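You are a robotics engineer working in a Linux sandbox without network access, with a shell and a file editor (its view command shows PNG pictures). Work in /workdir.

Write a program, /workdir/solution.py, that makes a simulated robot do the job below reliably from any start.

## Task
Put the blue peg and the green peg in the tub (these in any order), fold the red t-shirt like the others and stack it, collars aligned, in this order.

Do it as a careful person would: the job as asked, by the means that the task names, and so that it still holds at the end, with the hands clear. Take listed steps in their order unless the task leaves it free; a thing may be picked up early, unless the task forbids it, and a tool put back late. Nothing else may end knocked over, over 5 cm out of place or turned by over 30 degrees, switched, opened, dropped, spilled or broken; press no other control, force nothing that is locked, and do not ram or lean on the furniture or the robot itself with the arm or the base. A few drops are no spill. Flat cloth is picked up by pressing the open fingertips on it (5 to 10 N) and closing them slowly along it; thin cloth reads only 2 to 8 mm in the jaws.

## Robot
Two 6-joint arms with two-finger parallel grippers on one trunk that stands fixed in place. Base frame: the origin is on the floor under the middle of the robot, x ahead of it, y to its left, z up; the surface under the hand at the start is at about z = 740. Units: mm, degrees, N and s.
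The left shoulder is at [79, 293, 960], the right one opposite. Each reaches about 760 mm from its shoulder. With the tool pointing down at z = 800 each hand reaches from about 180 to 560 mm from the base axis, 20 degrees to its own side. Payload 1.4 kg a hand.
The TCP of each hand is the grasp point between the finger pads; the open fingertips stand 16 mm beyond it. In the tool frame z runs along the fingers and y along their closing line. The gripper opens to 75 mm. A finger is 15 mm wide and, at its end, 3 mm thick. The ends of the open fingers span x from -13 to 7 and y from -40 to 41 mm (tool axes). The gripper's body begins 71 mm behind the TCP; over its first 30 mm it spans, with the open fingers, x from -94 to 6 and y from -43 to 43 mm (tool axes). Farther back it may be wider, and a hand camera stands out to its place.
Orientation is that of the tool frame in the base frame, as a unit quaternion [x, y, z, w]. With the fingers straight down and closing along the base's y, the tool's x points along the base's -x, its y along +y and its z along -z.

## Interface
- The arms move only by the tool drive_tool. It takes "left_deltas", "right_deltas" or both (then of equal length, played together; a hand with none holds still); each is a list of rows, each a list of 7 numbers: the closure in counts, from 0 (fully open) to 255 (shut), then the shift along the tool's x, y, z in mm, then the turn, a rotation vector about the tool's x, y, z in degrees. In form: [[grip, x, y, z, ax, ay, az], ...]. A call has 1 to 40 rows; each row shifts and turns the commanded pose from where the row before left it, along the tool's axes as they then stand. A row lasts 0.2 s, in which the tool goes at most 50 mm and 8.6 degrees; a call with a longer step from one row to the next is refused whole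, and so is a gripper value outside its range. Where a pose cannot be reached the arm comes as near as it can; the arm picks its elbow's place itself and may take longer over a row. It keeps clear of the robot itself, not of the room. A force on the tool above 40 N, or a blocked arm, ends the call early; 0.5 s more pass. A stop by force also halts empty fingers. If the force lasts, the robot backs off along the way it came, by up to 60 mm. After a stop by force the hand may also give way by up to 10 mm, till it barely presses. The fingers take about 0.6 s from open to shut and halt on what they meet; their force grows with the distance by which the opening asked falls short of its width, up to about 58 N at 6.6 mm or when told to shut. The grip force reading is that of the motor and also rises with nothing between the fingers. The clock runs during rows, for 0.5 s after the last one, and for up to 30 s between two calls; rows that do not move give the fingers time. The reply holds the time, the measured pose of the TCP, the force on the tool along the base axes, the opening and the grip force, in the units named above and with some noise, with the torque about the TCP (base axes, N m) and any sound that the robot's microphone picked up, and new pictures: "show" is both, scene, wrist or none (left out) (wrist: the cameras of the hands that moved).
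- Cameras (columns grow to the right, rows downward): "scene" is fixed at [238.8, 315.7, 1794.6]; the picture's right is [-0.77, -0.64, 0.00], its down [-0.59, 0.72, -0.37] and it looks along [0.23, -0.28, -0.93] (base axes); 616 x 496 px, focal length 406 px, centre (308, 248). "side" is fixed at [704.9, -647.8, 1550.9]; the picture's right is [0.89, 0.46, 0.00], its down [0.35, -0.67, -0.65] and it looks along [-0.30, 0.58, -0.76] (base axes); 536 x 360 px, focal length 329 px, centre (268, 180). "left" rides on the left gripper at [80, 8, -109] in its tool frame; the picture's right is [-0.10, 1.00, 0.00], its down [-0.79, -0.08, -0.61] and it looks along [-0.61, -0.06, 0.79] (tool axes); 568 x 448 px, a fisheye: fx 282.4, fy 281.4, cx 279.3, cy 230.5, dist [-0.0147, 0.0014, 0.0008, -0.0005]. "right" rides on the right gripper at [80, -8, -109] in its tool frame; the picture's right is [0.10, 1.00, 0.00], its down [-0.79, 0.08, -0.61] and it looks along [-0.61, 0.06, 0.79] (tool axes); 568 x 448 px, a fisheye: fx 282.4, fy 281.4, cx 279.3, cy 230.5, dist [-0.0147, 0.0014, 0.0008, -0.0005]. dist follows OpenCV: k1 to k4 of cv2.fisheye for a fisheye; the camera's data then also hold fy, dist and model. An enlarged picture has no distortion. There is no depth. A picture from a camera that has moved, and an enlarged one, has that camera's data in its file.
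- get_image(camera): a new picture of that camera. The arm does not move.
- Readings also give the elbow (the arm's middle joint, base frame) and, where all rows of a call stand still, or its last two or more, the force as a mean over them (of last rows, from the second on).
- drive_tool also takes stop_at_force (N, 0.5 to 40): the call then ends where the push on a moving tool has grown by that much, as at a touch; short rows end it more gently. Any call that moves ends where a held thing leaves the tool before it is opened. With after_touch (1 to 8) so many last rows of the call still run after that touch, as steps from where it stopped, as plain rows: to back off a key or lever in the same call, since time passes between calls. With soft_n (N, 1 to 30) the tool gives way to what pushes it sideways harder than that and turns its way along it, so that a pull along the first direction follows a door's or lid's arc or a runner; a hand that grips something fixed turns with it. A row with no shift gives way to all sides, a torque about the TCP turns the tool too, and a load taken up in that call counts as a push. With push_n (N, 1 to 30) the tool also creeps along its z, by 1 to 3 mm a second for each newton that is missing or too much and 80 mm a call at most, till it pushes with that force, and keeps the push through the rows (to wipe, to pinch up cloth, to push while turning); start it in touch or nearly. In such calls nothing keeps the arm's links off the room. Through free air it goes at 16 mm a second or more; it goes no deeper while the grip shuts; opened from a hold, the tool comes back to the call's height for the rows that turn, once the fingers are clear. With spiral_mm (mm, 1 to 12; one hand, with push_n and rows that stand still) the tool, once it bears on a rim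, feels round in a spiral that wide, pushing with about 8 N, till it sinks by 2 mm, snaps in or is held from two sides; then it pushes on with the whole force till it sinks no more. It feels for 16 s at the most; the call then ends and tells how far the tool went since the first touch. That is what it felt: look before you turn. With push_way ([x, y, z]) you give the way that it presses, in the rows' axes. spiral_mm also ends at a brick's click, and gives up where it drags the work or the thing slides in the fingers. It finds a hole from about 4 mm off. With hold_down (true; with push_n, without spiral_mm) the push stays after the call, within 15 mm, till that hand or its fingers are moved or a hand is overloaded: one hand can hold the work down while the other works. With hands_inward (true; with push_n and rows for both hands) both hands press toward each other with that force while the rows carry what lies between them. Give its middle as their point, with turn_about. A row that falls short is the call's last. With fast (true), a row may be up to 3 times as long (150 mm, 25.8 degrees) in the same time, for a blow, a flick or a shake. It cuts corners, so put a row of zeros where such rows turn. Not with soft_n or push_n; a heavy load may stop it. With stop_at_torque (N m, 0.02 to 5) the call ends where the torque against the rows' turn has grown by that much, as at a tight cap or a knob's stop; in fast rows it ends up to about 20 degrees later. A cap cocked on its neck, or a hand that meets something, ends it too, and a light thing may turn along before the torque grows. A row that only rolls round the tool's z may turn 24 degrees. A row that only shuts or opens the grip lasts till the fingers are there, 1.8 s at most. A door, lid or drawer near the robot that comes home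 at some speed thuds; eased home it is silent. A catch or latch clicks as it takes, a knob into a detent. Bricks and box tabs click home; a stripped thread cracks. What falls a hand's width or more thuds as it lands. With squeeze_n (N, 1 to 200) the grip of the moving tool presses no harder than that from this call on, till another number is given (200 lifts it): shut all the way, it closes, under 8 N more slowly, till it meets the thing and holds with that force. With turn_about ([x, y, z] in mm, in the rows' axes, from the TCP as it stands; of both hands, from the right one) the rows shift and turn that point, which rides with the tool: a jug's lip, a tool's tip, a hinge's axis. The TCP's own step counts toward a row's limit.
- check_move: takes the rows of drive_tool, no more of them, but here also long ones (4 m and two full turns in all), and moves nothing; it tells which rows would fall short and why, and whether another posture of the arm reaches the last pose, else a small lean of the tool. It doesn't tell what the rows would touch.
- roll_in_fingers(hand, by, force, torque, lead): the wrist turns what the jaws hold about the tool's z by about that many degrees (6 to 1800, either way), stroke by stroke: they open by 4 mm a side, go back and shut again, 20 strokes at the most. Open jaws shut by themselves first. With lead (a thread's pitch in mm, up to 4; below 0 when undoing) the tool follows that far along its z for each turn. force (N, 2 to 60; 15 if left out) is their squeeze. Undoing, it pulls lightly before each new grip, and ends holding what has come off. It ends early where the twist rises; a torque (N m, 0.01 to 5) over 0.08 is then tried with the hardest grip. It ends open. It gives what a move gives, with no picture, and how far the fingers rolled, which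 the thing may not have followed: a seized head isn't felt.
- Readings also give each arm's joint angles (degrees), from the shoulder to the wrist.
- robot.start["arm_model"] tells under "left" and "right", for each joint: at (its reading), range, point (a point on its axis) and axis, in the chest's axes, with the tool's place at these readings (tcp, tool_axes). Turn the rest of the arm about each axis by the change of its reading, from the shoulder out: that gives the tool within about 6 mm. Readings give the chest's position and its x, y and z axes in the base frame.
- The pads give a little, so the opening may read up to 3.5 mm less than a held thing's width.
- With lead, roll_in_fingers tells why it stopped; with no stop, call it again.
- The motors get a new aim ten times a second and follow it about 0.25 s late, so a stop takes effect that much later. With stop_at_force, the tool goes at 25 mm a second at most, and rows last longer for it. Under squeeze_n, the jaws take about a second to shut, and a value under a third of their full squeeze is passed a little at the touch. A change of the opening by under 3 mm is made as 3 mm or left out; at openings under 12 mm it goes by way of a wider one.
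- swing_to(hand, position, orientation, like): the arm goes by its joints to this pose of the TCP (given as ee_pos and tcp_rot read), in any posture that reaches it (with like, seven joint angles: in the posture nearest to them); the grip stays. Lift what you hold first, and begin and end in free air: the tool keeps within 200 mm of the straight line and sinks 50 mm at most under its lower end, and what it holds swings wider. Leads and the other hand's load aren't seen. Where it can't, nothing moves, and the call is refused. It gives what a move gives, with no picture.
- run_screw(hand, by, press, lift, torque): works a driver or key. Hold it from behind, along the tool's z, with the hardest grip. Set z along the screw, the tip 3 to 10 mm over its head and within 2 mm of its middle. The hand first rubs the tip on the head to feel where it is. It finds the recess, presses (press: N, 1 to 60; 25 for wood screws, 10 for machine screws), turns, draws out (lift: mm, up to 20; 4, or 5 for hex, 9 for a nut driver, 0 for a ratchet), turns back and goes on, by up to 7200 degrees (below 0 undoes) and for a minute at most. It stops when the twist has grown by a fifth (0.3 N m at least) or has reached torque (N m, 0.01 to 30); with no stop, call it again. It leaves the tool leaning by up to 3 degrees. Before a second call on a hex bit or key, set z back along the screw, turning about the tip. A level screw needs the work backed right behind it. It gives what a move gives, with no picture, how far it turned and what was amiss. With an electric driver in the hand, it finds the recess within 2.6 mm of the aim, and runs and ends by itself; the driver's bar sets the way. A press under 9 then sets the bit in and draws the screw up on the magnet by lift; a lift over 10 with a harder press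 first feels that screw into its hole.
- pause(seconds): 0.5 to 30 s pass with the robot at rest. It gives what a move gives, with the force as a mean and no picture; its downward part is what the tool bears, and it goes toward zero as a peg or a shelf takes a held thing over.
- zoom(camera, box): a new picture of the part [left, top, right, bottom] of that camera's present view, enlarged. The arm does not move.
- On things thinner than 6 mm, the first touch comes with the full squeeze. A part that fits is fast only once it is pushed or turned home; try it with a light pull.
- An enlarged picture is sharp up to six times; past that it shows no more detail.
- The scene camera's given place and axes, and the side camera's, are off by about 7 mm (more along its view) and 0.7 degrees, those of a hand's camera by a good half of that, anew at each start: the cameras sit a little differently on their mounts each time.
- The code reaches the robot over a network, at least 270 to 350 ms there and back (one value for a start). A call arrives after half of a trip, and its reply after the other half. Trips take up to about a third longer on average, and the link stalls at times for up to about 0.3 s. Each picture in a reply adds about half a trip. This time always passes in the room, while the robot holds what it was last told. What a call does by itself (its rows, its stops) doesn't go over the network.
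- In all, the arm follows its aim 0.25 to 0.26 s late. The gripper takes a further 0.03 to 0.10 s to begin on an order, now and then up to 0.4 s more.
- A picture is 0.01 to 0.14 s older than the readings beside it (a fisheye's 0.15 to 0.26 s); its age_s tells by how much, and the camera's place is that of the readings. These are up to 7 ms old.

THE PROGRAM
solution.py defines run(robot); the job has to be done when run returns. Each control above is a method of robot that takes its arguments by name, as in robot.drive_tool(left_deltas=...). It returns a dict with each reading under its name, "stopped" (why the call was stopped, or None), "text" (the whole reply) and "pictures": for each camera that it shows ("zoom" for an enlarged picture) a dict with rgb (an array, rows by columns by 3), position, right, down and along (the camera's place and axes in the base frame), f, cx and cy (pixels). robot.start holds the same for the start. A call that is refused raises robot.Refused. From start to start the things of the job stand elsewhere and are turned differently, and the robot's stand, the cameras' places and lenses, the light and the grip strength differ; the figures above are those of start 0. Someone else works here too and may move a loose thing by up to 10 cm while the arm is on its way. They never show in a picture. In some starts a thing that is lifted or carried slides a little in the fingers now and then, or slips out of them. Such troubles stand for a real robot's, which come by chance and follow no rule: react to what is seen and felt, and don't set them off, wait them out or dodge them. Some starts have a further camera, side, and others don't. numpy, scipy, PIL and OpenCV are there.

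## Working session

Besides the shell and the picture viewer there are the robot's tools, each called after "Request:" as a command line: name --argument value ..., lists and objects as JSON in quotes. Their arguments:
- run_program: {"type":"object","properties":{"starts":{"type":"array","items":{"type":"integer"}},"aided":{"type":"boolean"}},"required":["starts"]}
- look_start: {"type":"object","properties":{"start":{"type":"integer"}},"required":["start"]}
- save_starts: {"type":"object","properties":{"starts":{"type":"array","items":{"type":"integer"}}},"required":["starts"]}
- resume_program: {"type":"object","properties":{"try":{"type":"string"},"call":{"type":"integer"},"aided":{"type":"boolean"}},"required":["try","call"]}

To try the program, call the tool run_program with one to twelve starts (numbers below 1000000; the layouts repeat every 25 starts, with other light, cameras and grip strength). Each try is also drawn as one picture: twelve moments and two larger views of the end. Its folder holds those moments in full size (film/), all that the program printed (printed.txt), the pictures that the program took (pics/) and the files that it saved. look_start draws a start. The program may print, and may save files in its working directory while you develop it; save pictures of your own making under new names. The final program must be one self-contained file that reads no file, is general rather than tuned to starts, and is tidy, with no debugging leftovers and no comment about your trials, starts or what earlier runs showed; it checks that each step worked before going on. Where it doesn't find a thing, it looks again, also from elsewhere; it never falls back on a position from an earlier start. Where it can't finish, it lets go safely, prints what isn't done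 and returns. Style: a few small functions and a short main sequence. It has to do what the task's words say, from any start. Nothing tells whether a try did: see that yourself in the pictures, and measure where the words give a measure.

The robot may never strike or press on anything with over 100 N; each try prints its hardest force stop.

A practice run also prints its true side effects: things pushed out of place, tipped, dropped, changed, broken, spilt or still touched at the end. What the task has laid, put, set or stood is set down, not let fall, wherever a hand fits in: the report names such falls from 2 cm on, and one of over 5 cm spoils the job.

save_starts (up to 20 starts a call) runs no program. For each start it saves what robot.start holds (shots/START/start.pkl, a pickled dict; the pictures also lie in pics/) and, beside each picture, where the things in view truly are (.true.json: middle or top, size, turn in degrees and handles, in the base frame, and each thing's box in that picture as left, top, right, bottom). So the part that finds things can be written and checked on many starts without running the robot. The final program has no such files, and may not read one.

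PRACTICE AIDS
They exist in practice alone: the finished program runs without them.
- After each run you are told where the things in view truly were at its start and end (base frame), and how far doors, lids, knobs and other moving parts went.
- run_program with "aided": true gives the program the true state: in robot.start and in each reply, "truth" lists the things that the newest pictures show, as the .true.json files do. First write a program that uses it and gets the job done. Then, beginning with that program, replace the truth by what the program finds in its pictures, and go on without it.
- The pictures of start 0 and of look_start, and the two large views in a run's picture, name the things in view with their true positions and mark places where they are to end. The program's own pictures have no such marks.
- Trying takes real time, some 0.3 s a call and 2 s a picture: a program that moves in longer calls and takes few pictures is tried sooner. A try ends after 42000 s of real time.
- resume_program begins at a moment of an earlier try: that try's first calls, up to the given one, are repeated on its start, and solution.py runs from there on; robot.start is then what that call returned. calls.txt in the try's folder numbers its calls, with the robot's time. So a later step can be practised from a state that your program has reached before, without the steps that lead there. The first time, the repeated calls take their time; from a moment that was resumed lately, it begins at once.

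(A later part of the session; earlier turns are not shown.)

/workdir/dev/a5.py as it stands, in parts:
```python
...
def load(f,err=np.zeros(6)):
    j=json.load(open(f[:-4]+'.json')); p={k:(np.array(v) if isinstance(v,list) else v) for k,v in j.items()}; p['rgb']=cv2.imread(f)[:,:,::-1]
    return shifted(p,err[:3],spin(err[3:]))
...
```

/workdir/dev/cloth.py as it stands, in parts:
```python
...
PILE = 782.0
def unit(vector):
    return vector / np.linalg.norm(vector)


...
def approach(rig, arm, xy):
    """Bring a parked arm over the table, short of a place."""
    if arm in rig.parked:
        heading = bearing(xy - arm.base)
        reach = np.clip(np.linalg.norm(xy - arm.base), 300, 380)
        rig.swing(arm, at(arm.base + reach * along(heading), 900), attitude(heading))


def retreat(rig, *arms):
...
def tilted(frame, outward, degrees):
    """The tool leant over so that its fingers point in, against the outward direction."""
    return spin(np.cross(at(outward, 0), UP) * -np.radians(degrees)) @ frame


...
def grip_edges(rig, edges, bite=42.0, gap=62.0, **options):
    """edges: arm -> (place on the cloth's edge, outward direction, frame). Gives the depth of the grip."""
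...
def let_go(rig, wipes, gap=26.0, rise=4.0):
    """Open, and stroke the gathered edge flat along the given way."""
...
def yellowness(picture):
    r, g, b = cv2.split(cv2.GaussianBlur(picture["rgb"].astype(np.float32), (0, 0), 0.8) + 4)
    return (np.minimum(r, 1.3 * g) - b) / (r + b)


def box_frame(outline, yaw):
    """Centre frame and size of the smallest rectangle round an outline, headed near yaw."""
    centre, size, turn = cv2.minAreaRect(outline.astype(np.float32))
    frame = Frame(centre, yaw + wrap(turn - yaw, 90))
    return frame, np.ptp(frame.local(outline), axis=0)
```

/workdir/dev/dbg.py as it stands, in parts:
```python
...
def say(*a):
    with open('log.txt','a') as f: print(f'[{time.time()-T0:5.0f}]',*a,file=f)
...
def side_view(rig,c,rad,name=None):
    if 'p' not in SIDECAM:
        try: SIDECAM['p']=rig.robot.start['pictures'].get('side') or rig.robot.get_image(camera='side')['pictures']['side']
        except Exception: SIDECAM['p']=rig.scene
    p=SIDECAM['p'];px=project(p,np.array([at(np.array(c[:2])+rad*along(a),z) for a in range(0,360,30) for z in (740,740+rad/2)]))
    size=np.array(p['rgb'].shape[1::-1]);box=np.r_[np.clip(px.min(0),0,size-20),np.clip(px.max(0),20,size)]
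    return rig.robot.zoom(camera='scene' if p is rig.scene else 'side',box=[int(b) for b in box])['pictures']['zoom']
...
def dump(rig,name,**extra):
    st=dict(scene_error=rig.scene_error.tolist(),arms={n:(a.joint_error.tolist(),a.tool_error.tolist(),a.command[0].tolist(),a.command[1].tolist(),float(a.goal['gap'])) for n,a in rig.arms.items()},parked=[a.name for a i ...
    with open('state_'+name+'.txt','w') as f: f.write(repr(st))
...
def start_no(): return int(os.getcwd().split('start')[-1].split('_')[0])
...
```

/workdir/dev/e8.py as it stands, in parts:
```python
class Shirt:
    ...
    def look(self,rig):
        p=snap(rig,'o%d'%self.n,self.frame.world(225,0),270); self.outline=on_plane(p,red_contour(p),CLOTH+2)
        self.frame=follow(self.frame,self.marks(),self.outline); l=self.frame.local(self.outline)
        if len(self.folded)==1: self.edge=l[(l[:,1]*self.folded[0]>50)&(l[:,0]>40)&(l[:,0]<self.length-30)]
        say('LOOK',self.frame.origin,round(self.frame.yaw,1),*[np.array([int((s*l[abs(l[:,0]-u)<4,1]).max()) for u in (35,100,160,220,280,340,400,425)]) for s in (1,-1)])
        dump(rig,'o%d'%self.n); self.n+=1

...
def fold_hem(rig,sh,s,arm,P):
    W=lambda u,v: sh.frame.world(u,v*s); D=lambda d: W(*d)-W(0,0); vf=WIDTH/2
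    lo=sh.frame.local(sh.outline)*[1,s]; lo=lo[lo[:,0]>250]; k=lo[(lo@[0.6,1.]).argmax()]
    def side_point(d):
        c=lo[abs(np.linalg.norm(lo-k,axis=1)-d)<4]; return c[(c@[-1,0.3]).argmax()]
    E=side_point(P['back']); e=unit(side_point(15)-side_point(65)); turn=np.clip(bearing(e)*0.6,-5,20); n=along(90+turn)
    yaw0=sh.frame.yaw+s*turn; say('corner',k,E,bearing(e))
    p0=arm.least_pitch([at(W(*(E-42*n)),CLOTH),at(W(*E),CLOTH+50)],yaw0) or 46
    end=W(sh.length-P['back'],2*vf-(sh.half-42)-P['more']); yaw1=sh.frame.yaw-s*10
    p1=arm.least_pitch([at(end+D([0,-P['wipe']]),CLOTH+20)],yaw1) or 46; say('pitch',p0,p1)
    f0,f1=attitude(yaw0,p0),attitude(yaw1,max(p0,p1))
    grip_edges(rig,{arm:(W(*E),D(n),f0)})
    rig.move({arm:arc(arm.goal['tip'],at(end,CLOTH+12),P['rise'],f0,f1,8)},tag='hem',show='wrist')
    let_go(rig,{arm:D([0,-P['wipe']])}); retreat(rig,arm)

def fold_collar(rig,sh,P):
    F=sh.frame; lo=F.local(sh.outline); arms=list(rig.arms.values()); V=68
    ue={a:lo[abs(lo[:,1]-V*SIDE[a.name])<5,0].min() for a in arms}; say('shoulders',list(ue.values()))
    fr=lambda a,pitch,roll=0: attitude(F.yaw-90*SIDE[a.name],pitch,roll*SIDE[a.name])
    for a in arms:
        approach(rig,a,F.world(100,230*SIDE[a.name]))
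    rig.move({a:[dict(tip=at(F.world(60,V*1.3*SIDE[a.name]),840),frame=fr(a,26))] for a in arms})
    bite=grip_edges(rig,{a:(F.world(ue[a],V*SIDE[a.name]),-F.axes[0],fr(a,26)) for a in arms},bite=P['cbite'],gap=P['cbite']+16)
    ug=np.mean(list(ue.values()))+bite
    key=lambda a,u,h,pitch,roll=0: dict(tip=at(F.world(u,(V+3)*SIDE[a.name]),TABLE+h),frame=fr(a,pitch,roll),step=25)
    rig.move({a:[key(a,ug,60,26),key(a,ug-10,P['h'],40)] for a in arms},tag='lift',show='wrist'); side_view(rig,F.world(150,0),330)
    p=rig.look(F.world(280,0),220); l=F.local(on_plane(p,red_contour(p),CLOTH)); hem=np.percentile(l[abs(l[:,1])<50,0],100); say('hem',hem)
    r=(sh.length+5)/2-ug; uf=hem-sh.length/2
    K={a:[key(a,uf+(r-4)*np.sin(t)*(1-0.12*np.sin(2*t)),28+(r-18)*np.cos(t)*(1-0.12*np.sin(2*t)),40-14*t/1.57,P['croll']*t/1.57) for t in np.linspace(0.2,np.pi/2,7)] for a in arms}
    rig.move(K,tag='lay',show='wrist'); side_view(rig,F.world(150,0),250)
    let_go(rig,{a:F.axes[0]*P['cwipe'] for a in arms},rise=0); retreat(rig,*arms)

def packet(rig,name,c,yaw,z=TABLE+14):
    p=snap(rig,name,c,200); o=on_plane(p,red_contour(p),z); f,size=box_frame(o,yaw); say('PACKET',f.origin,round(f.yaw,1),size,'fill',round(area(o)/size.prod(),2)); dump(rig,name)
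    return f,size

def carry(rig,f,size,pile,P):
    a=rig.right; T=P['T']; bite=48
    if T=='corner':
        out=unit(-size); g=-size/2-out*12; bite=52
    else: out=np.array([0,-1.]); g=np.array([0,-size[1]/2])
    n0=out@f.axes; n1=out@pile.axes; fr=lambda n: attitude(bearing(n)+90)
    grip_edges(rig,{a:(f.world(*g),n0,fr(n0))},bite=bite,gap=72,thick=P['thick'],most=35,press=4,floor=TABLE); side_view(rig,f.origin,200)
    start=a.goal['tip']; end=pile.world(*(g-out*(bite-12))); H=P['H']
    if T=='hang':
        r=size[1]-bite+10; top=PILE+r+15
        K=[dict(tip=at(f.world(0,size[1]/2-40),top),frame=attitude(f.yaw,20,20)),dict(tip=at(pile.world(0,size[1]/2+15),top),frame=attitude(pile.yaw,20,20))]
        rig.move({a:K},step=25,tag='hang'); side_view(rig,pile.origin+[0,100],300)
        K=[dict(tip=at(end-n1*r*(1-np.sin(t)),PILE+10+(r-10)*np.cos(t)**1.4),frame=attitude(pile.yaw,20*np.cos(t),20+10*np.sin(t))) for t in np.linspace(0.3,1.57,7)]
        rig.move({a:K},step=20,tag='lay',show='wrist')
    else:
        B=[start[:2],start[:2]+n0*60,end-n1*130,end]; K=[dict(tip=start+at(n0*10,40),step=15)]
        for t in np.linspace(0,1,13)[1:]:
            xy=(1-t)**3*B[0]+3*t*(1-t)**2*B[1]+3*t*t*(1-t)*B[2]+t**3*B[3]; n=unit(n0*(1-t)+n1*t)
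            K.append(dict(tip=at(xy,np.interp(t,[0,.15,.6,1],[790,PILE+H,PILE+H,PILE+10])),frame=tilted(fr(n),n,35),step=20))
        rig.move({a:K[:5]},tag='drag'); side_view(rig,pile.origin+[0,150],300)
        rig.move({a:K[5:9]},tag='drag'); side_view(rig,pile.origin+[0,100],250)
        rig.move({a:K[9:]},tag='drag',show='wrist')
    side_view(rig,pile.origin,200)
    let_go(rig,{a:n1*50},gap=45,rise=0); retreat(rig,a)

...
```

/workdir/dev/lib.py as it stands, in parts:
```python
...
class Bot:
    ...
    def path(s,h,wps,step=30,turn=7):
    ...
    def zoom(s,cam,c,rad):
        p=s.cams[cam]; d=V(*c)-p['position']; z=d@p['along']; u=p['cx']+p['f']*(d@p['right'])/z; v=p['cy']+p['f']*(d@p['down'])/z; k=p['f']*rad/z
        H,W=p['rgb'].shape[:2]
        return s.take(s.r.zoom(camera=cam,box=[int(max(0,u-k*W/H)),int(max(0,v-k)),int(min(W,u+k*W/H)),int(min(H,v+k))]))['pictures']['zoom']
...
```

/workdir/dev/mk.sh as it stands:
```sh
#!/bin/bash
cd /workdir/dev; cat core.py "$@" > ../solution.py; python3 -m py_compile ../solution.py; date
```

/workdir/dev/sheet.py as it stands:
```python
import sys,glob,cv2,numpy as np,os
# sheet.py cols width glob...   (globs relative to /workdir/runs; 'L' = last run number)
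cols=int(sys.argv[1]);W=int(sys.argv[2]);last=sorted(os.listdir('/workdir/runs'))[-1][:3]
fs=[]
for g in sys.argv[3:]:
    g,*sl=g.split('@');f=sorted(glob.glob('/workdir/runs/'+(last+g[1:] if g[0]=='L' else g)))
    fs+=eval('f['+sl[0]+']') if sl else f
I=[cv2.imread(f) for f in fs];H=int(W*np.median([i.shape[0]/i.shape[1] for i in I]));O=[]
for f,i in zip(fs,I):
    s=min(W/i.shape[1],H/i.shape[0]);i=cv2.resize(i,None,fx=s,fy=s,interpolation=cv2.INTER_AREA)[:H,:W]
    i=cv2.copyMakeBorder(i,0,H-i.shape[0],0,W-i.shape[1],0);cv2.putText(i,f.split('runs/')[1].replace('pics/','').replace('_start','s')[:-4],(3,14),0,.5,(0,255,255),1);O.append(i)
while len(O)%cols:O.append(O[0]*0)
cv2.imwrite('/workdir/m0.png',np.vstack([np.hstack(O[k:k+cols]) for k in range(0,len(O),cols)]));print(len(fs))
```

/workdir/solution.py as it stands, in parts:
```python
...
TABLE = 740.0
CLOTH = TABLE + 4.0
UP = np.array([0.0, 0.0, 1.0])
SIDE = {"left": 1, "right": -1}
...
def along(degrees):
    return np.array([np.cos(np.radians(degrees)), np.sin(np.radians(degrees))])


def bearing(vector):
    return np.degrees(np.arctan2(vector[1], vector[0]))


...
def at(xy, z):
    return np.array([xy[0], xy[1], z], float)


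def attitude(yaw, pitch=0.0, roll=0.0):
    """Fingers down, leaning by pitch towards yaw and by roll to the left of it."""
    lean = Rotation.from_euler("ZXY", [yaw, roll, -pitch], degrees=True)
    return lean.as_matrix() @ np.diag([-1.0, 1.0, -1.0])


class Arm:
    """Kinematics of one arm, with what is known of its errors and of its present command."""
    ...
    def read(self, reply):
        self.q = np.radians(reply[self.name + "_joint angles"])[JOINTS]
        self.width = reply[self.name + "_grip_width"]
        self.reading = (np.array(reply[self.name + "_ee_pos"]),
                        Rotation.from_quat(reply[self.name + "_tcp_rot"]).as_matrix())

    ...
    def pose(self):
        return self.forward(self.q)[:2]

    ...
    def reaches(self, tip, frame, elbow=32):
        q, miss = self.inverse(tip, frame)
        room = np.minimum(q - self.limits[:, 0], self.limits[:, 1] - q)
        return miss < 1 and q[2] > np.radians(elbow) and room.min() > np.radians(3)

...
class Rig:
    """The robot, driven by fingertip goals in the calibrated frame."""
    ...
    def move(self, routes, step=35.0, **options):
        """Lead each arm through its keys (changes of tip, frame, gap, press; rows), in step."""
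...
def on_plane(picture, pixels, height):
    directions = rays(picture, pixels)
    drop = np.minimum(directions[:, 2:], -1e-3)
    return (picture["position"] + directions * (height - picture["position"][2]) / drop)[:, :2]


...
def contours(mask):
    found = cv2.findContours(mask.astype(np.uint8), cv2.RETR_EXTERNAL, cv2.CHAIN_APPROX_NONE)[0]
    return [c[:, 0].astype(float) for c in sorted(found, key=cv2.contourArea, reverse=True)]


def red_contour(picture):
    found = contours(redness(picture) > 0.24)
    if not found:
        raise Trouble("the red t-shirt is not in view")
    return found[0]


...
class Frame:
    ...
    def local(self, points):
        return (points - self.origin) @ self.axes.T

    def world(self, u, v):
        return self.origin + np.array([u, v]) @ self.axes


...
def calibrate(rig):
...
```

View /workdir/m0.png

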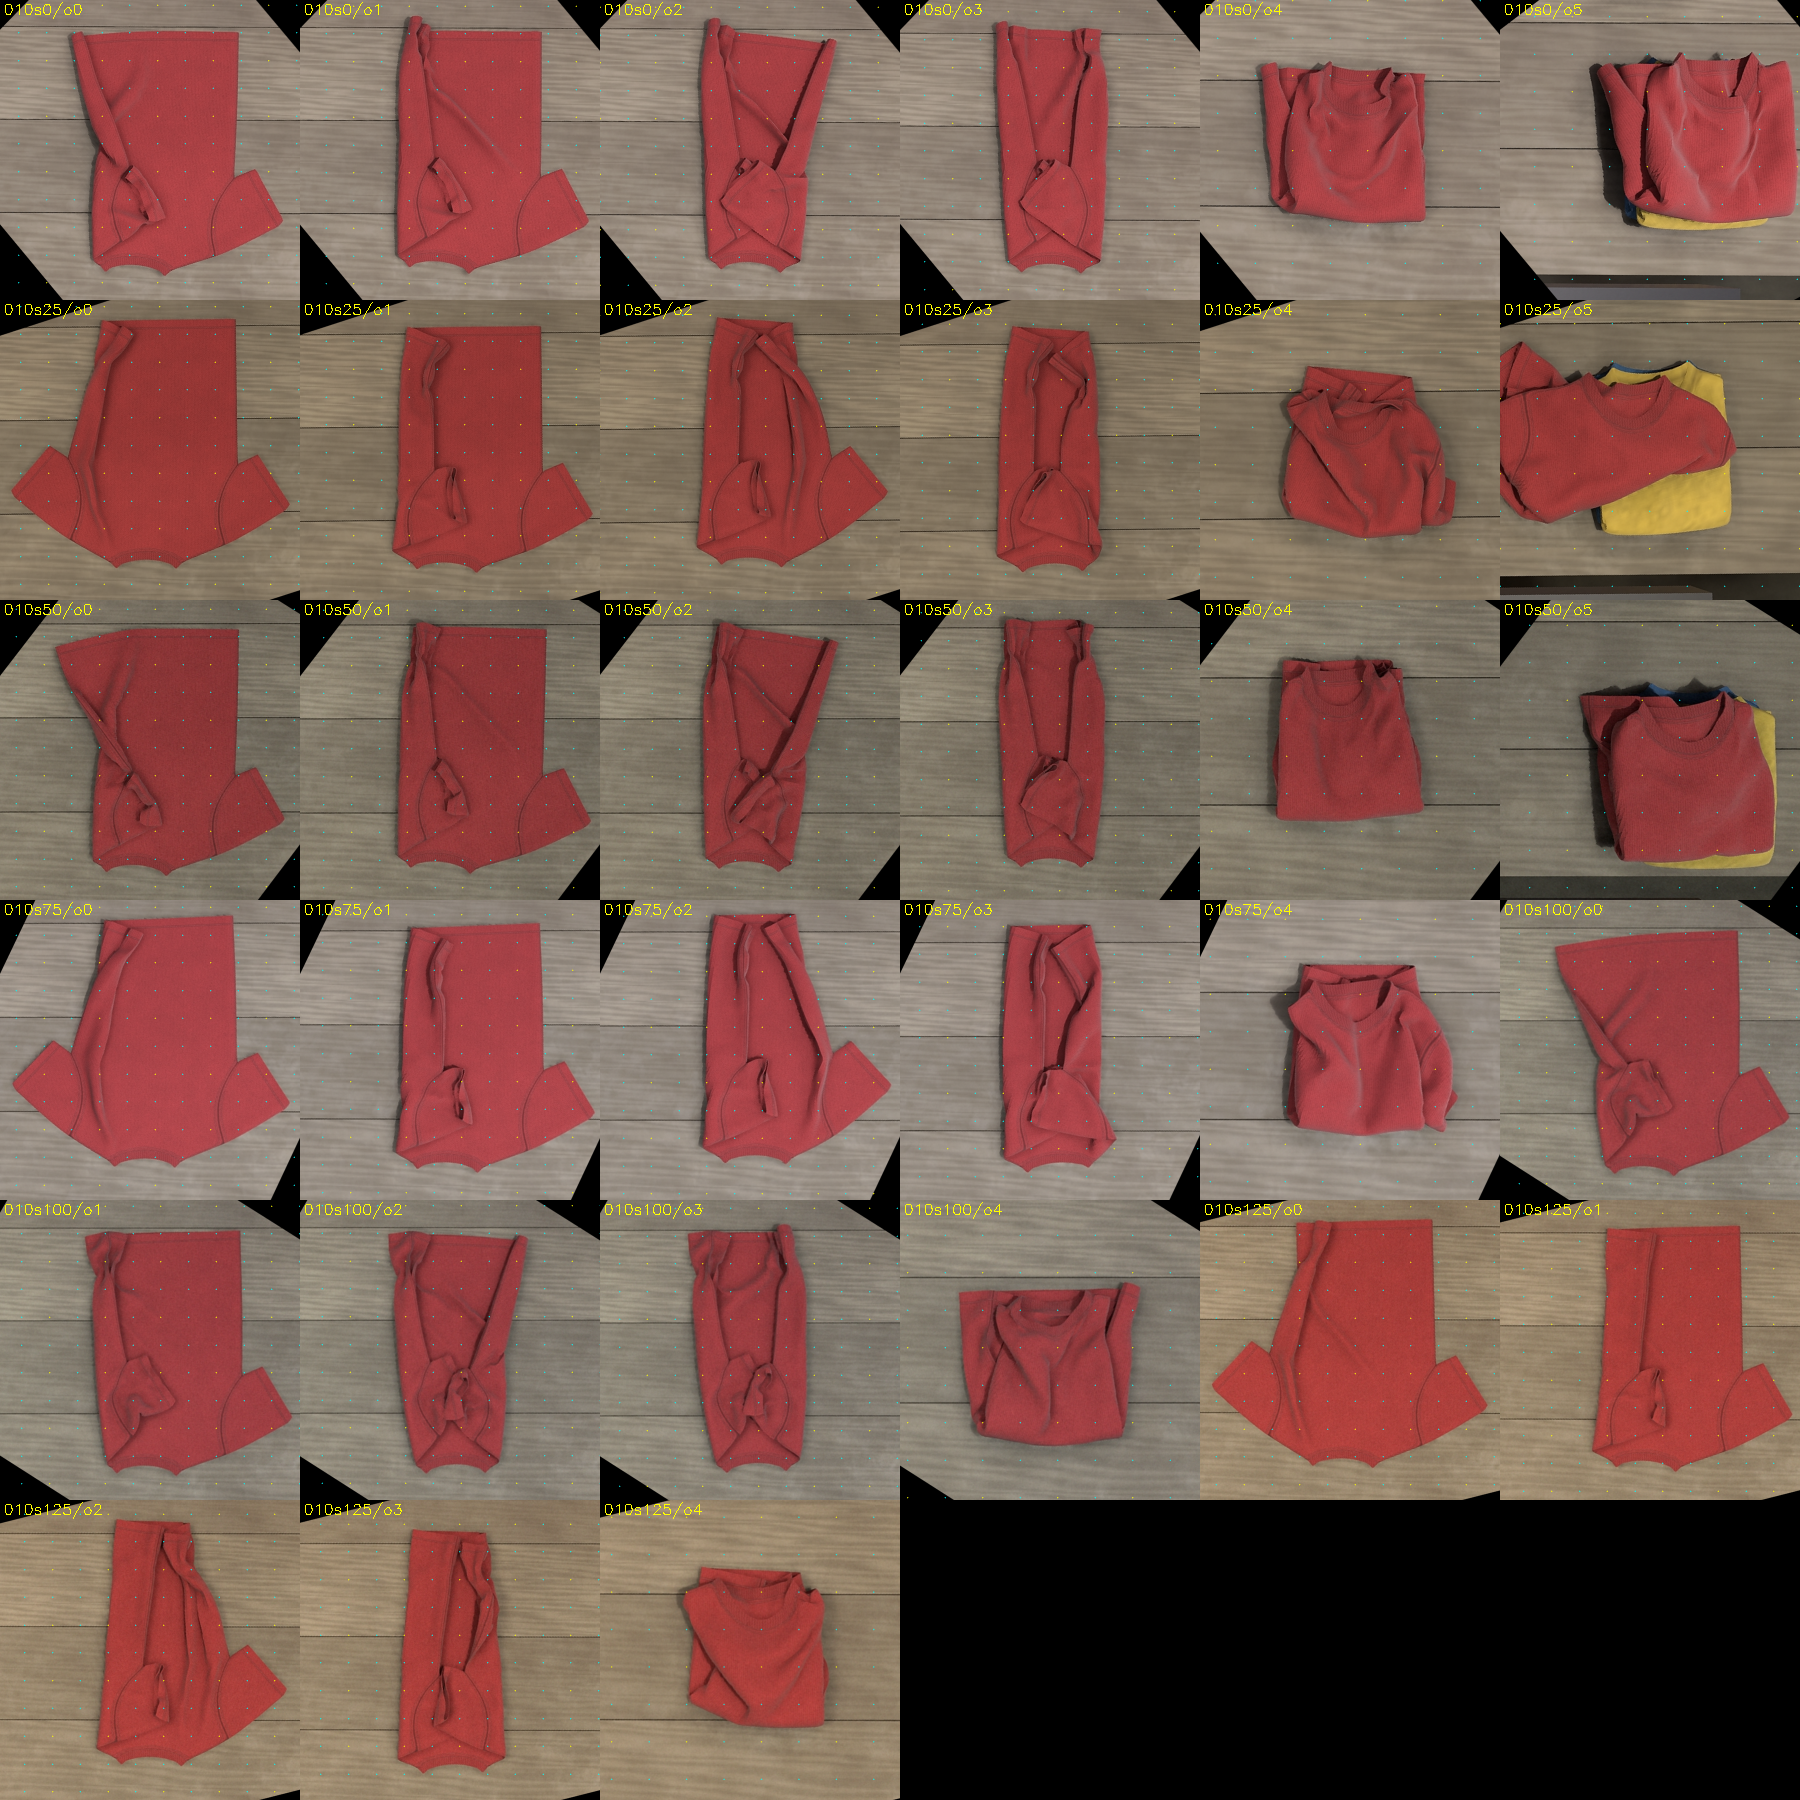

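```bash
cd /workdir; python3 - <<'E'
import sys; sys.path.insert(0,'/workdir/dev')
import json,glob
for s in (0,50,25):
    fs=sorted(glob.glob(f'runs/010_start{s}/pics/*zoom.json')); print(s,[f[-13:-10] for f in fs if json.load(open(f))['position'][2]<1700])
E
for s in 0 75; do tail -n 22 runs/010_start$s/log.txt | grep -E 'feel|shut|lift|lay|drag|release' | cut -c16-125; done; grep -E 'feel|shut|hem r' runs/010_start125/log.txt | cut -c16-125 | sed -n '5,7p'
```

```text
0 ['042', '055', '069', '081', '091', '095', '102', '108', '110', '113', '115', '121']
50 []
25 ['041', '055', '068', '081', '091', '095', '102', '108', '111', '113', '119']
feel r goal [252.2 -47.3 745.1] off [ 0.7 -1.2  0.2] rot [0.5 0.4 0.4] F [ 0.3 -1.1 10.7] w 53.9 
shut l goal [279.5  89.2 744.4] off [-3.5 -2.9  0.8] rot [ 0.9 -0.1 -0.3] F [-4.2  1.9  2.5] w 2.6 
shut r goal [279.2 -46.8 745.3] off [-4.2  3.3  2.1] rot [-1.3 -0.5 -0.3] F [-4.8 -1.7  4.8] w 2.9 
lift l goal [267.9  92.  990. ] off [-0.8 -3.1  3.5] rot [-0.3 -0.4  0.4] F [-0.2 -2.1 -2.3] w 2.6 
lift r goal [270.8 -50.  990. ] off [-0.9  2.4  2. ] rot [ 0.1 -0.3 -1.1] F [-0.4  2.4 -3.3] w 2.9 
lay l goal [460.1  95.9 768. ] off [ 1.4 -1.9  1.3] rot [ 0.  -0.5  0.5] F [-4.8  1.5  0.9] w 2.6 
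lay r goal [463.  -46.1 768. ] off [2.3 6.5 2.7] rot [ 0.3 -0.8 -1.2] F [-7.3 -2.5  1.9] w 2.9 
release l goal [472.9 109.3 823. ] off [ 0.8 -1.9 -1.5] rot [0.5 0.6 0.3] F [ 5.5 -2.6 -0.8] w 25.4 
release r goal [477.  -60.2 823. ] off [-2.8  0.8 -0.2] rot [-0.5  0.5 -0.4] F [6.1 3.6 0.7] w 25.8 
feel r goal [411.  -61.3 746. ] off [-1.2  3.   1.6] rot [-0.2 -0.   0.1] F [-0.2  0.4  9.8] w 72.3 
shut r goal [410.8 -25.8 741.6] off [ 5.   3.2 11.6] rot [-1.8 -0.4  0.1] F [-1.5 -1.6  5.6] w 8.6 
drag r goal [ 387.2 -140.4  842. ] off [-0.9 -2.3 -1.6] rot [0.6 0.5 0.5] F [ 5.5  0.3 -1.1] w 8.6 
drag r goal [ 345.1 -314.9  833.7] off [-0.8  0.2 -1.3] rot [0.2 0.2 0.4] F [-5.1  3.7  0.7] w 8.6 
drag r goal [ 328.8 -475.8  792. ] off [2.5 9.9 7.1] rot [-2.1 -0.2  0.9] F [-4.1  6.1  2.3] w 8.6 
release r goal [ 310.1 -506.5  847. ] off [-0.1  1.5 -0.9] rot [-0.4  0.3 -0.5] F [ 5.6 -4.7 -0.9] w 45.3 
lay r goal [480.7 -56.  768. ] off [-2.   2.9 -0.9] rot [-0.3 -0.2 -0.3] F [-7.1 -2.   1. ] w 4.1 
release l goal [490.6  99.5 823. ] off [-3.7 -0.5 -4.3] rot [0.5 0.7 0. ] F [ 5.9 -1.8 -0.3] w 26.3 
release r goal [494.2 -69.2 823. ] off [-5.7  0.2 -3.7] rot [-1.2  0.9 -0. ] F [ 7.1  3.7 -1.2] w 25.9 
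feel r goal [ 425.8 -113.9  746. ] off [ 1.3  2.2 -1.8] rot [-0.1 -0.2  0.1] F [1.7 0.8 9. ] w 71.8 
shut r goal [ 429.1 -109.1  743.2] off [0. 0. 0.] rot [0. 0. 0.] F [-1.1 -0.5  0.8] w 6.7 stopped in row 9 (ri
.play(poses, goals, options)
n.py", line 207, in play
feel r goal [ 619.4 -128.   745.1] off [-2.7  2.2 -5.8] rot [ 0.   0.2 -0.1] F [-1.6  0.   6.5] w 60.8 
shut r goal [618.9 -97.  739.3] off [ 1.9 -7.   3.2] rot [0.9 0.2 0.7] F [ 2.4 -0.1  1.7] w 4.4 
hem r goal [622.3 -42.2 756. ] off [-1.3 -6.7 -6.1] rot [0.6 1.2 0.6] F [ 4.9  2.8 -0.2] w 4.4 
```

```bash
cd /workdir; python3 dev/sheet.py 4 440 'L_start0/pics/091_zoom.png' 'L_start0/pics/095_zoom.png' 'L_start0/pics/102_zoom.png' 'L_start0/pics/108_zoom.png' 'L_start0/pics/11[035]_zoom.png' 'L_start0/pics/121_zoom.png' 'L_start25/pics/091_zoom.png' 'L_start25/pics/095_zoom.png' 'L_start25/pics/108_zoom.png' 'L_start25/pics/111_zoom.png'
```

```text
12
```

View /workdir/m0.png

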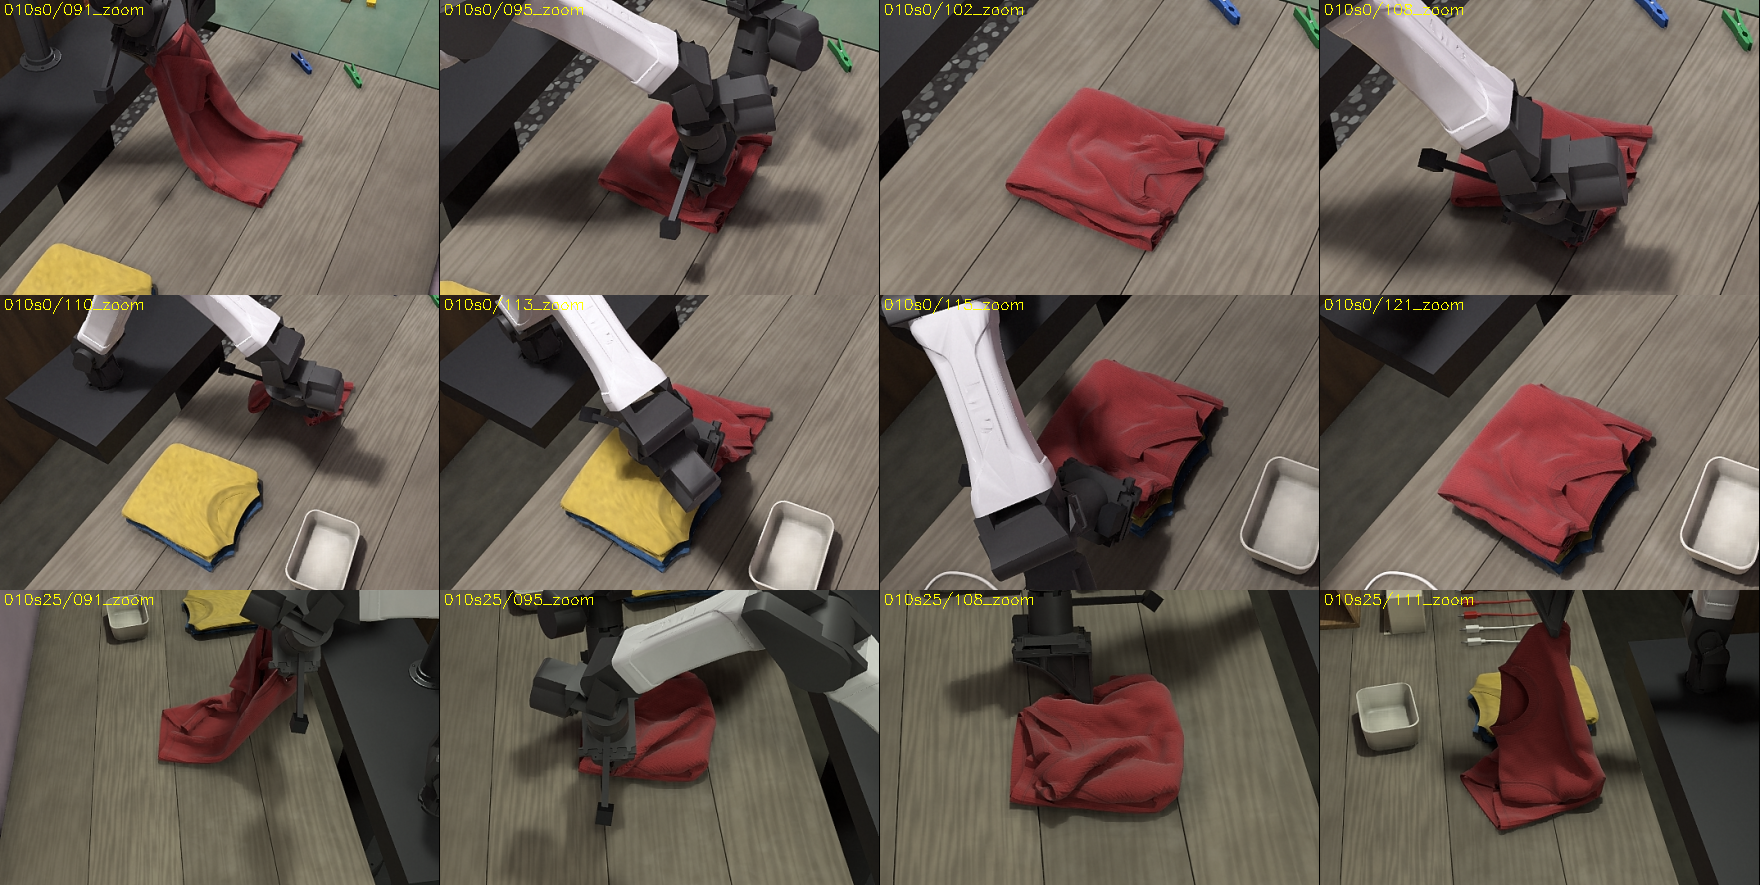

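```bash
cd /workdir/dev; python3 - <<'E'
s=open('e8.py').read()
head=s[:s.index('def fold_collar')]
head=head.replace("let_go(rig,{arm:D([0,-P['wipe']])}); retreat(rig,arm)","let_go(rig,{arm:D([0,-P['wipe']])},rise=P['wrise']); retreat(rig,arm)")
pk=s[s.index('def packet'):s.index('def carry')]
new='''
def fold_collar(rig,sh,P):
    F=sh.frame; lo=F.local(sh.outline); arms=list(rig.arms.values())
    V={a:(lo[(lo[:,0]>35)&(lo[:,0]<60),1]*SIDE[a.name]).max()-P['margin'] for a in arms}
    ue={a:lo[abs(lo[:,1]-V[a]*SIDE[a.name])<4,0].min() for a in arms}; say('shoulders',np.array(list(ue.values())),np.array(list(V.values())))
    fr=lambda a,pitch,roll=0: attitude(F.yaw-90*SIDE[a.name],pitch,roll*SIDE[a.name])
    for a in arms: approach(rig,a,F.world(100,230*SIDE[a.name]))
    rig.move({a:[dict(tip=at(F.world(60,100*SIDE[a.name]),840),frame=fr(a,24))] for a in arms})
    bite=grip_edges(rig,{a:(F.world(ue[a],V[a]*SIDE[a.name]),-F.axes[0],fr(a,24)) for a in arms},bite=P['cbite'],gap=P['cbite']+14)
    ug=np.mean(list(ue.values()))+bite
    key=lambda a,u,h,pitch,roll=0: dict(tip=at(F.world(u+ue[a]+bite-ug,(V[a]+P['spread'])*SIDE[a.name]),TABLE+h),frame=fr(a,pitch,roll),step=25)
    rig.move({a:[key(a,ug,60,24),key(a,ug-10,P['h'],30)] for a in arms},tag='lift'); side_view(rig,F.world(150,0),330)
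    p=rig.look(F.world(280,0),220); l=F.local(on_plane(p,red_contour(p),CLOTH)); hem=l[abs(l[:,1])<50,0].max(); say('hem',hem)
    r=sh.length/2-ug+P['over']; uf=hem-sh.length/2; b=P['bulge']
    K={a:[key(a,uf+r*np.sin(t)*(1-b*np.sin(2*t)),30+(r-22)*np.cos(t)*(1-b*np.sin(2*t)),30-6*t/1.57,P['croll']*t/1.57) for t in np.linspace(0.2,np.pi/2,7)] for a in arms}
    rig.move(K,tag='lay',show='wrist')
    let_go(rig,{a:F.axes[0]*P['cwipe']+F.axes[1]*SIDE[a.name]*P['cwipe']*0.25 for a in arms},rise=0); retreat(rig,*arms)

def scoop_goal(xy,floor,out,tilt,gap,held=None,**more):
    t=np.radians(tilt); g=gap if held is None else held
    return dict(tip=at(xy,floor+3*np.sin(t))+at(-out*np.cos(t),np.sin(t))*g/2,frame=tilted(attitude(bearing(out)+90),out,tilt),gap=gap,**more)

def carry(rig,f,size,pile,P):
    a,b=rig.right,rig.left; d=P['d']; depth=P['depth']; tilt=P['tilt']; n0=-f.axes[1]; n1=-pile.axes[1]; E=f.world(d,-size[1]/2); gap=50.
    if P['pin']:
        xy=f.world(d,P['pin']); approach(rig,b,xy)
        rig.move({b:[dict(tip=at(xy,820),frame=attitude(f.yaw-60,25),gap=0.),dict(tip=at(xy,TABLE+14),step=12),dict(press=2.,rows=2)]},tag='pin')
    approach(rig,a,E+n0*100); G=lambda s,z,gap=gap,**m: scoop_goal(E-n0*s,z,n0,tilt,gap,**m)
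    rig.move({a:[G(-18,TABLE+70),G(-18,TABLE+20),G(-18,TABLE,step=8),G(-18,TABLE,press=5.,rows=2)]},tag='feel',show='wrist')
    fl=TABLE+np.clip(a.pose()[0][2]-a.goal['tip'][2],-8,8)
    rig.move({a:[G(depth,fl,press=2.5,step=8),dict(rows=1)]},tag='slide',show='wrist')
    rig.move({a:[G(depth,fl,0.,held=10,press=0.,rows=6),dict(rows=3)]},tag='shut',show='wrist',squeeze_n=P['sq']); side_view(rig,f.origin,200)
    if P['pin']:
        rig.move({b:[dict(tip=b.goal['tip']+UP*50,press=0.,step=15)]}); retreat(rig,b)
    start=E-n0*depth; end=pile.world(d,-size[1]/2+depth); H=P['H']
    B=[start,start+n0*60,end-n1*130,end]; K=[scoop_goal(start+n0*8,fl+30,n0,tilt,0.,10,step=12)]
    for t in np.linspace(0,1,13)[1:]:
        xy=(1-t)**3*B[0]+3*t*(1-t)**2*B[1]+3*t*t*(1-t)*B[2]+t**3*B[3]; n=unit(n0*(1-t)+n1*t)
        K.append(scoop_goal(xy,np.interp(t,[0,.2,.7,1],[775,PILE+H,PILE+H,PILE+26]),n,np.interp(t,[0.1,0.7],[tilt,40]),0.,10,step=20))
    rig.move({a:K[:5]},tag='drag'); rig.look(pile.origin+[50,200],330)
    rig.move({a:K[5:10]},tag='drag'); rig.look(pile.origin+[0,100],250); side_view(rig,pile.origin+[0,100],250)
    rig.move({a:K[10:]},tag='drag',show='wrist'); rig.look(pile.origin,200)
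    rig.move({a:[scoop_goal(end,PILE+12,n1,40,0.,10,step=8),scoop_goal(end,PILE+10,n1,40,36.,rows=3),dict(rows=2),scoop_goal(end+n1*(depth+15),PILE+12,n1,35,36.,step=10),dict(tip=at(end+n1*(depth+10),860))]},tag='release',squeeze_n=200)
    retreat(rig,a)

def experiment(robot):
    rig=Rig(robot); V=start_no()//25%8
    P=dict(order='hs',short=15,wipe=35,wrise=4,back=55,more=-16,rise=55,cbite=42,h=240,croll=0,cwipe=0,margin=13,spread=4,bulge=0.12,over=0,
           d=-15,depth=32,tilt=55,pin=50,sq=25,H=60)
    P.update([{},dict(back=75,bulge=0.25,tilt=45),dict(wrise=10,more=-10,cwipe=35,pin=0,tilt=60),dict(wipe=20,more=-8,spread=9,bulge=0.25,cwipe=35,H=40),
              dict(back=75,wrise=10,more=-8,croll=-15,spread=9,pin=0,tilt=65,H=90),dict(back=65,more=-22,h=205,margin=18,croll=-15,cwipe=35,bulge=0.2,d=-40,pin=20)][V])
    say('fit',calibrate(rig),P); dump(rig,'cal'); sh=Shirt(rig)
    p=rig.look(np.array([320.,-410]),260); pile,size=box_frame(on_plane(p,contours(yellowness(p)>0.28)[0],PILE-6),5); say('pile',pile.origin,pile.yaw,size)
    for s,arm in ((1,rig.left),(-1,rig.right)):
        sh.folded.append(s)
        for part in P['order']:
            (fold_sleeve if part=='s' else fold_hem)(rig,sh,s,arm,P); sh.look(rig)
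    fold_collar(rig,sh,P)
    f,size=packet(rig,'o4',sh.frame.world(170,0),sh.frame.yaw)
    carry(rig,f,size,pile,P)
    packet(rig,'o5',pile.origin,pile.yaw,PILE+12)
'''
open('e9.py','w').write(head+pk+new)
E
./mk.sh dbg.py cloth.py e9.py; cd ..; python3 - <<'E'
from solution import *
import pickle
st=pickle.load(open('/workdir/shots/8/start.pkl','rb')); a=Arm('right',st)
for xy,yaw in (((380,-90),0),((400,0),5),((290,-520),12),((260,-400),-2),((300,-560),23),((355,-460),20)):
    print(xy,[t for t in range(20,80,5) if a.reaches(*[scoop_goal(np.array(xy),760,along(yaw-90),t,30.)[k] for k in ('tip','frame')])])
E
```

```text
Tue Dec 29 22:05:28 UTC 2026
(380, -90) [20, 25, 30, 35, 40, 45, 50, 55, 60, 65, 70, 75]
(400, 0) [20, 25, 30, 35, 40, 45, 50, 55, 60, 65, 70, 75]
(290, -520) [20, 25, 30, 35, 40]
(260, -400) [20, 25, 30, 35, 40, 45, 50, 55, 60, 65]
(300, -560) [20, 25, 30]
(355, -460) [20, 25, 30, 35]
```

```bash
cd /workdir/dev; sed -i 's/\[tilt,40\]/[tilt,33]/; s/n1,40,/n1,33,/g; s/n1,35,36/n1,25,36/' e9.py; ./mk.sh dbg.py cloth.py e9.py
```

```text
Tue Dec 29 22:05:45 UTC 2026
```

Request:
run_program --starts '[8,33,58,83,108,133]'

```text
start 8: the program ran to its end; ended at 188 s after 83 calls; force stops 1, the hardest at 40 N; side effects: red tee is still touched; picture: runs/011_start8/film.png
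truly, at the start (base frame, mm): blue peg middle [493.0, 428.0, 747.0], turned 6.0 degrees; peg tub top [552.0, -446.0, 744.0], turned -110.0 degrees; green peg middle [461.0, 305.0, 747.0], turned -68.0 degrees; red t-shirt middle [426.0, -4.0, 742.0], its own corners (two of the hem, then the upper outer ends) [[647.0, 176.0, 742.0], [667.0, -156.0, 742.0], [327.0, -263.0, 743.0], [296.0, 240.0, 743.0]], the middle of its top edge [223.0, -17.0, 742.0], 100% lying open; black key stem middle [320.0, 795.0, 764.0], turned -90.0 degrees; brass contact rail middle [385.0, 777.0, 755.0], turned -90.0 degrees; black key stem middle [320.0, 830.0, 764.0], turned -90.0 degrees; black key stem middle [320.0, 865.0, 764.0], turned -90.0 degrees; black key stem middle [320.0, 900.0, 764.0], turned -90.0 degrees; folded yellow t-shirt middle [291.0, -449.0, 771.0], turned -78.0 degrees; folded blue t-shirt middle [305.0, -448.0, 750.0], turned -80.0 degrees
truly, at the end (base frame, mm): blue peg middle [493.0, 428.0, 747.0], turned 6.0 degrees; peg tub top [552.0, -446.0, 744.0], turned -110.0 degrees; green peg middle [461.0, 305.0, 747.0], turned -68.0 degrees; red t-shirt middle [417.0, 1.0, 755.0], its own corners (two of the hem, then the upper outer ends) [[493.0, 9.0, 755.0], [471.0, 12.0, 753.0], [439.0, -74.0, 755.0], [430.0, -45.0, 765.0]], the middle of its top edge [515.0, -1.0, 750.0], 25% lying open; tub middle [552.0, -446.0, 765.0], turned -110.0 degrees; folded yellow t-shirt middle [291.0, -449.0, 771.0], turned -78.0 degrees; folded blue t-shirt middle [305.0, -448.0, 750.0], turned -80.0 degrees

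start 33: the program ran to its end; ended at 196 s after 82 calls; force stops 1, the hardest at 40 N; side effects: red tee is still touched; picture: runs/011_start33/film.png
truly, at the start (base frame, mm): blue peg middle [493.0, 428.0, 747.0], turned 6.0 degrees; peg tub top [552.0, -446.0, 744.0], turned -110.0 degrees; green peg middle [461.0, 305.0, 747.0], turned -68.0 degrees; red t-shirt middle [426.0, -4.0, 742.0], its own corners (two of the hem, then the upper outer ends) [[647.0, 176.0, 742.0], [667.0, -156.0, 742.0], [327.0, -263.0, 743.0], [296.0, 240.0, 743.0]], the middle of its top edge [223.0, -17.0, 742.0], 100% lying open; black key stem middle [320.0, 795.0, 764.0], turned -90.0 degrees; folded yellow t-shirt middle [291.0, -449.0, 771.0], turned -78.0 degrees; brass contact rail middle [385.0, 777.0, 755.0], turned -90.0 degrees; folded blue t-shirt middle [305.0, -448.0, 750.0], turned -80.0 degrees; black key stem middle [320.0, 830.0, 764.0], turned -90.0 degrees
truly, at the end (base frame, mm): blue peg middle [493.0, 428.0, 747.0], turned 6.0 degrees; peg tub top [552.0, -446.0, 744.0], turned -110.0 degrees; green peg middle [461.0, 305.0, 747.0], turned -68.0 degrees; red t-shirt middle [411.0, 3.0, 754.0], its own corners (two of the hem, then the upper outer ends) [[513.0, 8.0, 754.0], [497.0, 13.0, 763.0], [420.0, 22.0, 745.0], [415.0, -31.0, 755.0]], the middle of its top edge [498.0, -8.0, 759.0], 26% lying open; tub middle [552.0, -446.0, 765.0], turned -110.0 degrees; folded yellow t-shirt middle [291.0, -449.0, 771.0], turned -78.0 degrees; folded blue t-shirt middle [305.0, -448.0, 750.0], turned -80.0 degrees

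start 58: the program ran to its end; ended at 191 s after 80 calls; force stops 1, the hardest at 40 N; side effects: none; picture: runs/011_start58/film.png
truly, at the start (base frame, mm): blue peg middle [493.0, 428.0, 747.0], turned 6.0 degrees; peg tub top [552.0, -446.0, 744.0], turned -110.0 degrees; green peg middle [461.0, 305.0, 747.0], turned -68.0 degrees; red t-shirt middle [426.0, -4.0, 742.0], its own corners (two of the hem, then the upper outer ends) [[647.0, 176.0, 742.0], [667.0, -156.0, 742.0], [327.0, -263.0, 743.0], [296.0, 240.0, 743.0]], the middle of its top edge [223.0, -17.0, 742.0], 100% lying open; black key stem middle [320.0, 795.0, 764.0], turned -90.0 degrees; brass contact rail middle [385.0, 777.0, 755.0], turned -90.0 degrees; black key stem middle [320.0, 830.0, 764.0], turned -90.0 degrees; black key stem middle [320.0, 865.0, 764.0], turned -90.0 degrees
truly, at the end (base frame, mm): blue peg middle [493.0, 428.0, 747.0], turned 6.0 degrees; peg tub top [552.0, -446.0, 744.0], turned -110.0 degrees; green peg middle [461.0, 305.0, 747.0], turned -68.0 degrees; red t-shirt middle [413.0, 7.0, 756.0], its own corners (two of the hem, then the upper outer ends) [[515.0, 37.0, 755.0], [511.0, -93.0, 751.0], [421.0, -62.0, 748.0], [439.0, -19.0, 751.0]], the middle of its top edge [450.0, -18.0, 776.0], 27% lying open; black key stem middle [320.0, 795.0, 764.0], turned -90.0 degrees; black key stem middle [320.0, 830.0, 764.0], turned -90.0 degrees; folded yellow t-shirt middle [291.0, -449.0, 771.0], turned -78.0 degrees; folded blue t-shirt middle [305.0, -448.0, 750.0], turned -80.0 degrees; brass contact rail middle [385.0, 777.0, 755.0], turned -90.0 degrees; tub middle [552.0, -446.0, 765.0], turned -110.0 degrees

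start 83: the program ran to its end; ended at 218 s after 98 calls; force stops 0; side effects: red tee is still touched; picture: runs/011_start83/film.png
truly, at the start (base frame, mm): blue peg middle [493.0, 428.0, 747.0], turned 6.0 degrees; peg tub top [552.0, -446.0, 744.0], turned -110.0 degrees; green peg middle [461.0, 305.0, 747.0], turned -68.0 degrees; red t-shirt middle [426.0, -4.0, 742.0], its own corners (two of the hem, then the upper outer ends) [[647.0, 176.0, 742.0], [667.0, -156.0, 742.0], [327.0, -263.0, 743.0], [296.0, 240.0, 743.0]], the middle of its top edge [223.0, -17.0, 742.0], 100% lying open; black key stem middle [320.0, 795.0, 764.0], turned -90.0 degrees; brass contact rail middle [385.0, 777.0, 755.0], turned -90.0 degrees; black key stem middle [320.0, 830.0, 764.0], turned -90.0 degrees; black key stem middle [320.0, 865.0, 764.0], turned -90.0 degrees; black key stem middle [320.0, 900.0, 764.0], turned -90.0 degrees
truly, at the end (base frame, mm): blue peg middle [493.0, 428.0, 747.0], turned 6.0 degrees; peg tub top [552.0, -446.0, 744.0], turned -110.0 degrees; green peg middle [461.0, 305.0, 747.0], turned -68.0 degrees; red t-shirt middle [280.0, -439.0, 791.0], its own corners (two of the hem, then the upper outer ends) [[339.0, -300.0, 748.0], [381.0, -447.0, 792.0], [287.0, -479.0, 790.0], [318.0, -412.0, 790.0]], the middle of its top edge [373.0, -442.0, 791.0], 29% lying open; folded yellow t-shirt middle [294.0, -481.0, 771.0], turned -74.0 degrees; folded blue t-shirt middle [305.0, -449.0, 750.0], turned -80.0 degrees; white test lead middle [262.0, -664.0, 743.0]; white test plug middle [380.0, -640.0, 746.0], turned -90.0 degrees; white test plug middle [380.0, -688.0, 746.0], turned -90.0 degrees; tub middle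 [552.0, -446.0, 765.0], turned -110.0 degrees; brass contact rail middle [385.0, 777.0, 755.0], turned -90.0 degrees

start 108: the program ran to its end; ended at 207 s after 94 calls; force stops 0; side effects: none; picture: runs/011_start108/film.png
truly, at the start (base frame, mm): blue peg middle [493.0, 428.0, 747.0], turned 6.0 degrees; peg tub top [552.0, -446.0, 744.0], turned -110.0 degrees; green peg middle [461.0, 305.0, 747.0], turned -68.0 degrees; red t-shirt middle [426.0, -4.0, 742.0], its own corners (two of the hem, then the upper outer ends) [[647.0, 176.0, 742.0], [667.0, -156.0, 742.0], [327.0, -263.0, 743.0], [296.0, 240.0, 743.0]], the middle of its top edge [223.0, -17.0, 742.0], 100% lying open; folded yellow t-shirt middle [291.0, -449.0, 771.0], turned -78.0 degrees; black key stem middle [320.0, 795.0, 764.0], turned -90.0 degrees; folded blue t-shirt middle [305.0, -448.0, 750.0], turned -80.0 degrees; brass contact rail middle [385.0, 777.0, 755.0], turned -90.0 degrees; black key stem middle [320.0, 830.0, 764.0], turned -90.0 degrees
truly, at the end (base frame, mm): blue peg middle [493.0, 428.0, 747.0], turned 6.0 degrees; peg tub top [552.0, -446.0, 744.0], turned -110.0 degrees; green peg middle [461.0, 305.0, 747.0], turned -68.0 degrees; red t-shirt middle [286.0, -440.0, 796.0], its own corners (two of the hem, then the upper outer ends) [[387.0, -402.0, 803.0], [374.0, -419.0, 808.0], [324.0, -491.0, 797.0], [283.0, -360.0, 782.0]], the middle of its top edge [377.0, -427.0, 811.0], 25% lying open; white test lead middle [262.0, -664.0, 743.0]; folded yellow t-shirt middle [293.0, -470.0, 771.0], turned -72.0 degrees; red test lead middle [262.0, -766.0, 743.0]; folded blue t-shirt middle [305.0, -449.0, 750.0], turned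 -80.0 degrees; white test plug middle [380.0, -640.0, 746.0], turned -90.0 degrees; white test plug middle [380.0, -688.0, 746.0], turned -90.0 degrees; red test plug middle [380.0, -742.0, 746.0], turned -90.0 degrees; red test plug middle [380.0, -790.0, 746.0], turned -90.0 degrees; brown test plug middle [381.0, -844.0, 746.0], turned -90.0 degrees

start 133: the program ran to its end; ended at 158 s after 71 calls; force stops 0; side effects: red tee is still touched; picture: runs/011_start133/film.png
truly, at the start (base frame, mm): blue peg middle [493.0, 428.0, 747.0], turned 6.0 degrees; peg tub top [552.0, -446.0, 744.0], turned -110.0 degrees; green peg middle [461.0, 305.0, 747.0], turned -68.0 degrees; red t-shirt middle [426.0, -4.0, 742.0], its own corners (two of the hem, then the upper outer ends) [[647.0, 176.0, 742.0], [667.0, -156.0, 742.0], [327.0, -263.0, 743.0], [296.0, 240.0, 743.0]], the middle of its top edge [223.0, -17.0, 742.0], 100% lying open; folded yellow t-shirt middle [291.0, -449.0, 771.0], turned -78.0 degrees; black key stem middle [320.0, 795.0, 764.0], turned -90.0 degrees; folded blue t-shirt middle [305.0, -448.0, 750.0], turned -80.0 degrees; brass contact rail middle [385.0, 777.0, 755.0], turned -90.0 degrees; black key stem middle [320.0, 830.0, 764.0], turned -90.0 degrees
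truly, at the end (base frame, mm): blue peg middle [493.0, 428.0, 747.0], turned 6.0 degrees; peg tub top [552.0, -446.0, 744.0], turned -110.0 degrees; green peg middle [461.0, 305.0, 747.0], turned -68.0 degrees; red t-shirt middle [439.0, -2.0, 755.0], its own corners (two of the hem, then the upper outer ends) [[496.0, 170.0, 744.0], [548.0, -21.0, 751.0], [443.0, 19.0, 748.0], [438.0, -38.0, 755.0]], the middle of its top edge [481.0, -13.0, 779.0], 31% lying open; tub middle [552.0, -446.0, 765.0], turned -110.0 degrees; folded yellow t-shirt middle [291.0, -449.0, 771.0], turned -78.0 degrees; folded blue t-shirt middle [305.0, -448.0, 750.0], turned -80.0 degrees
```

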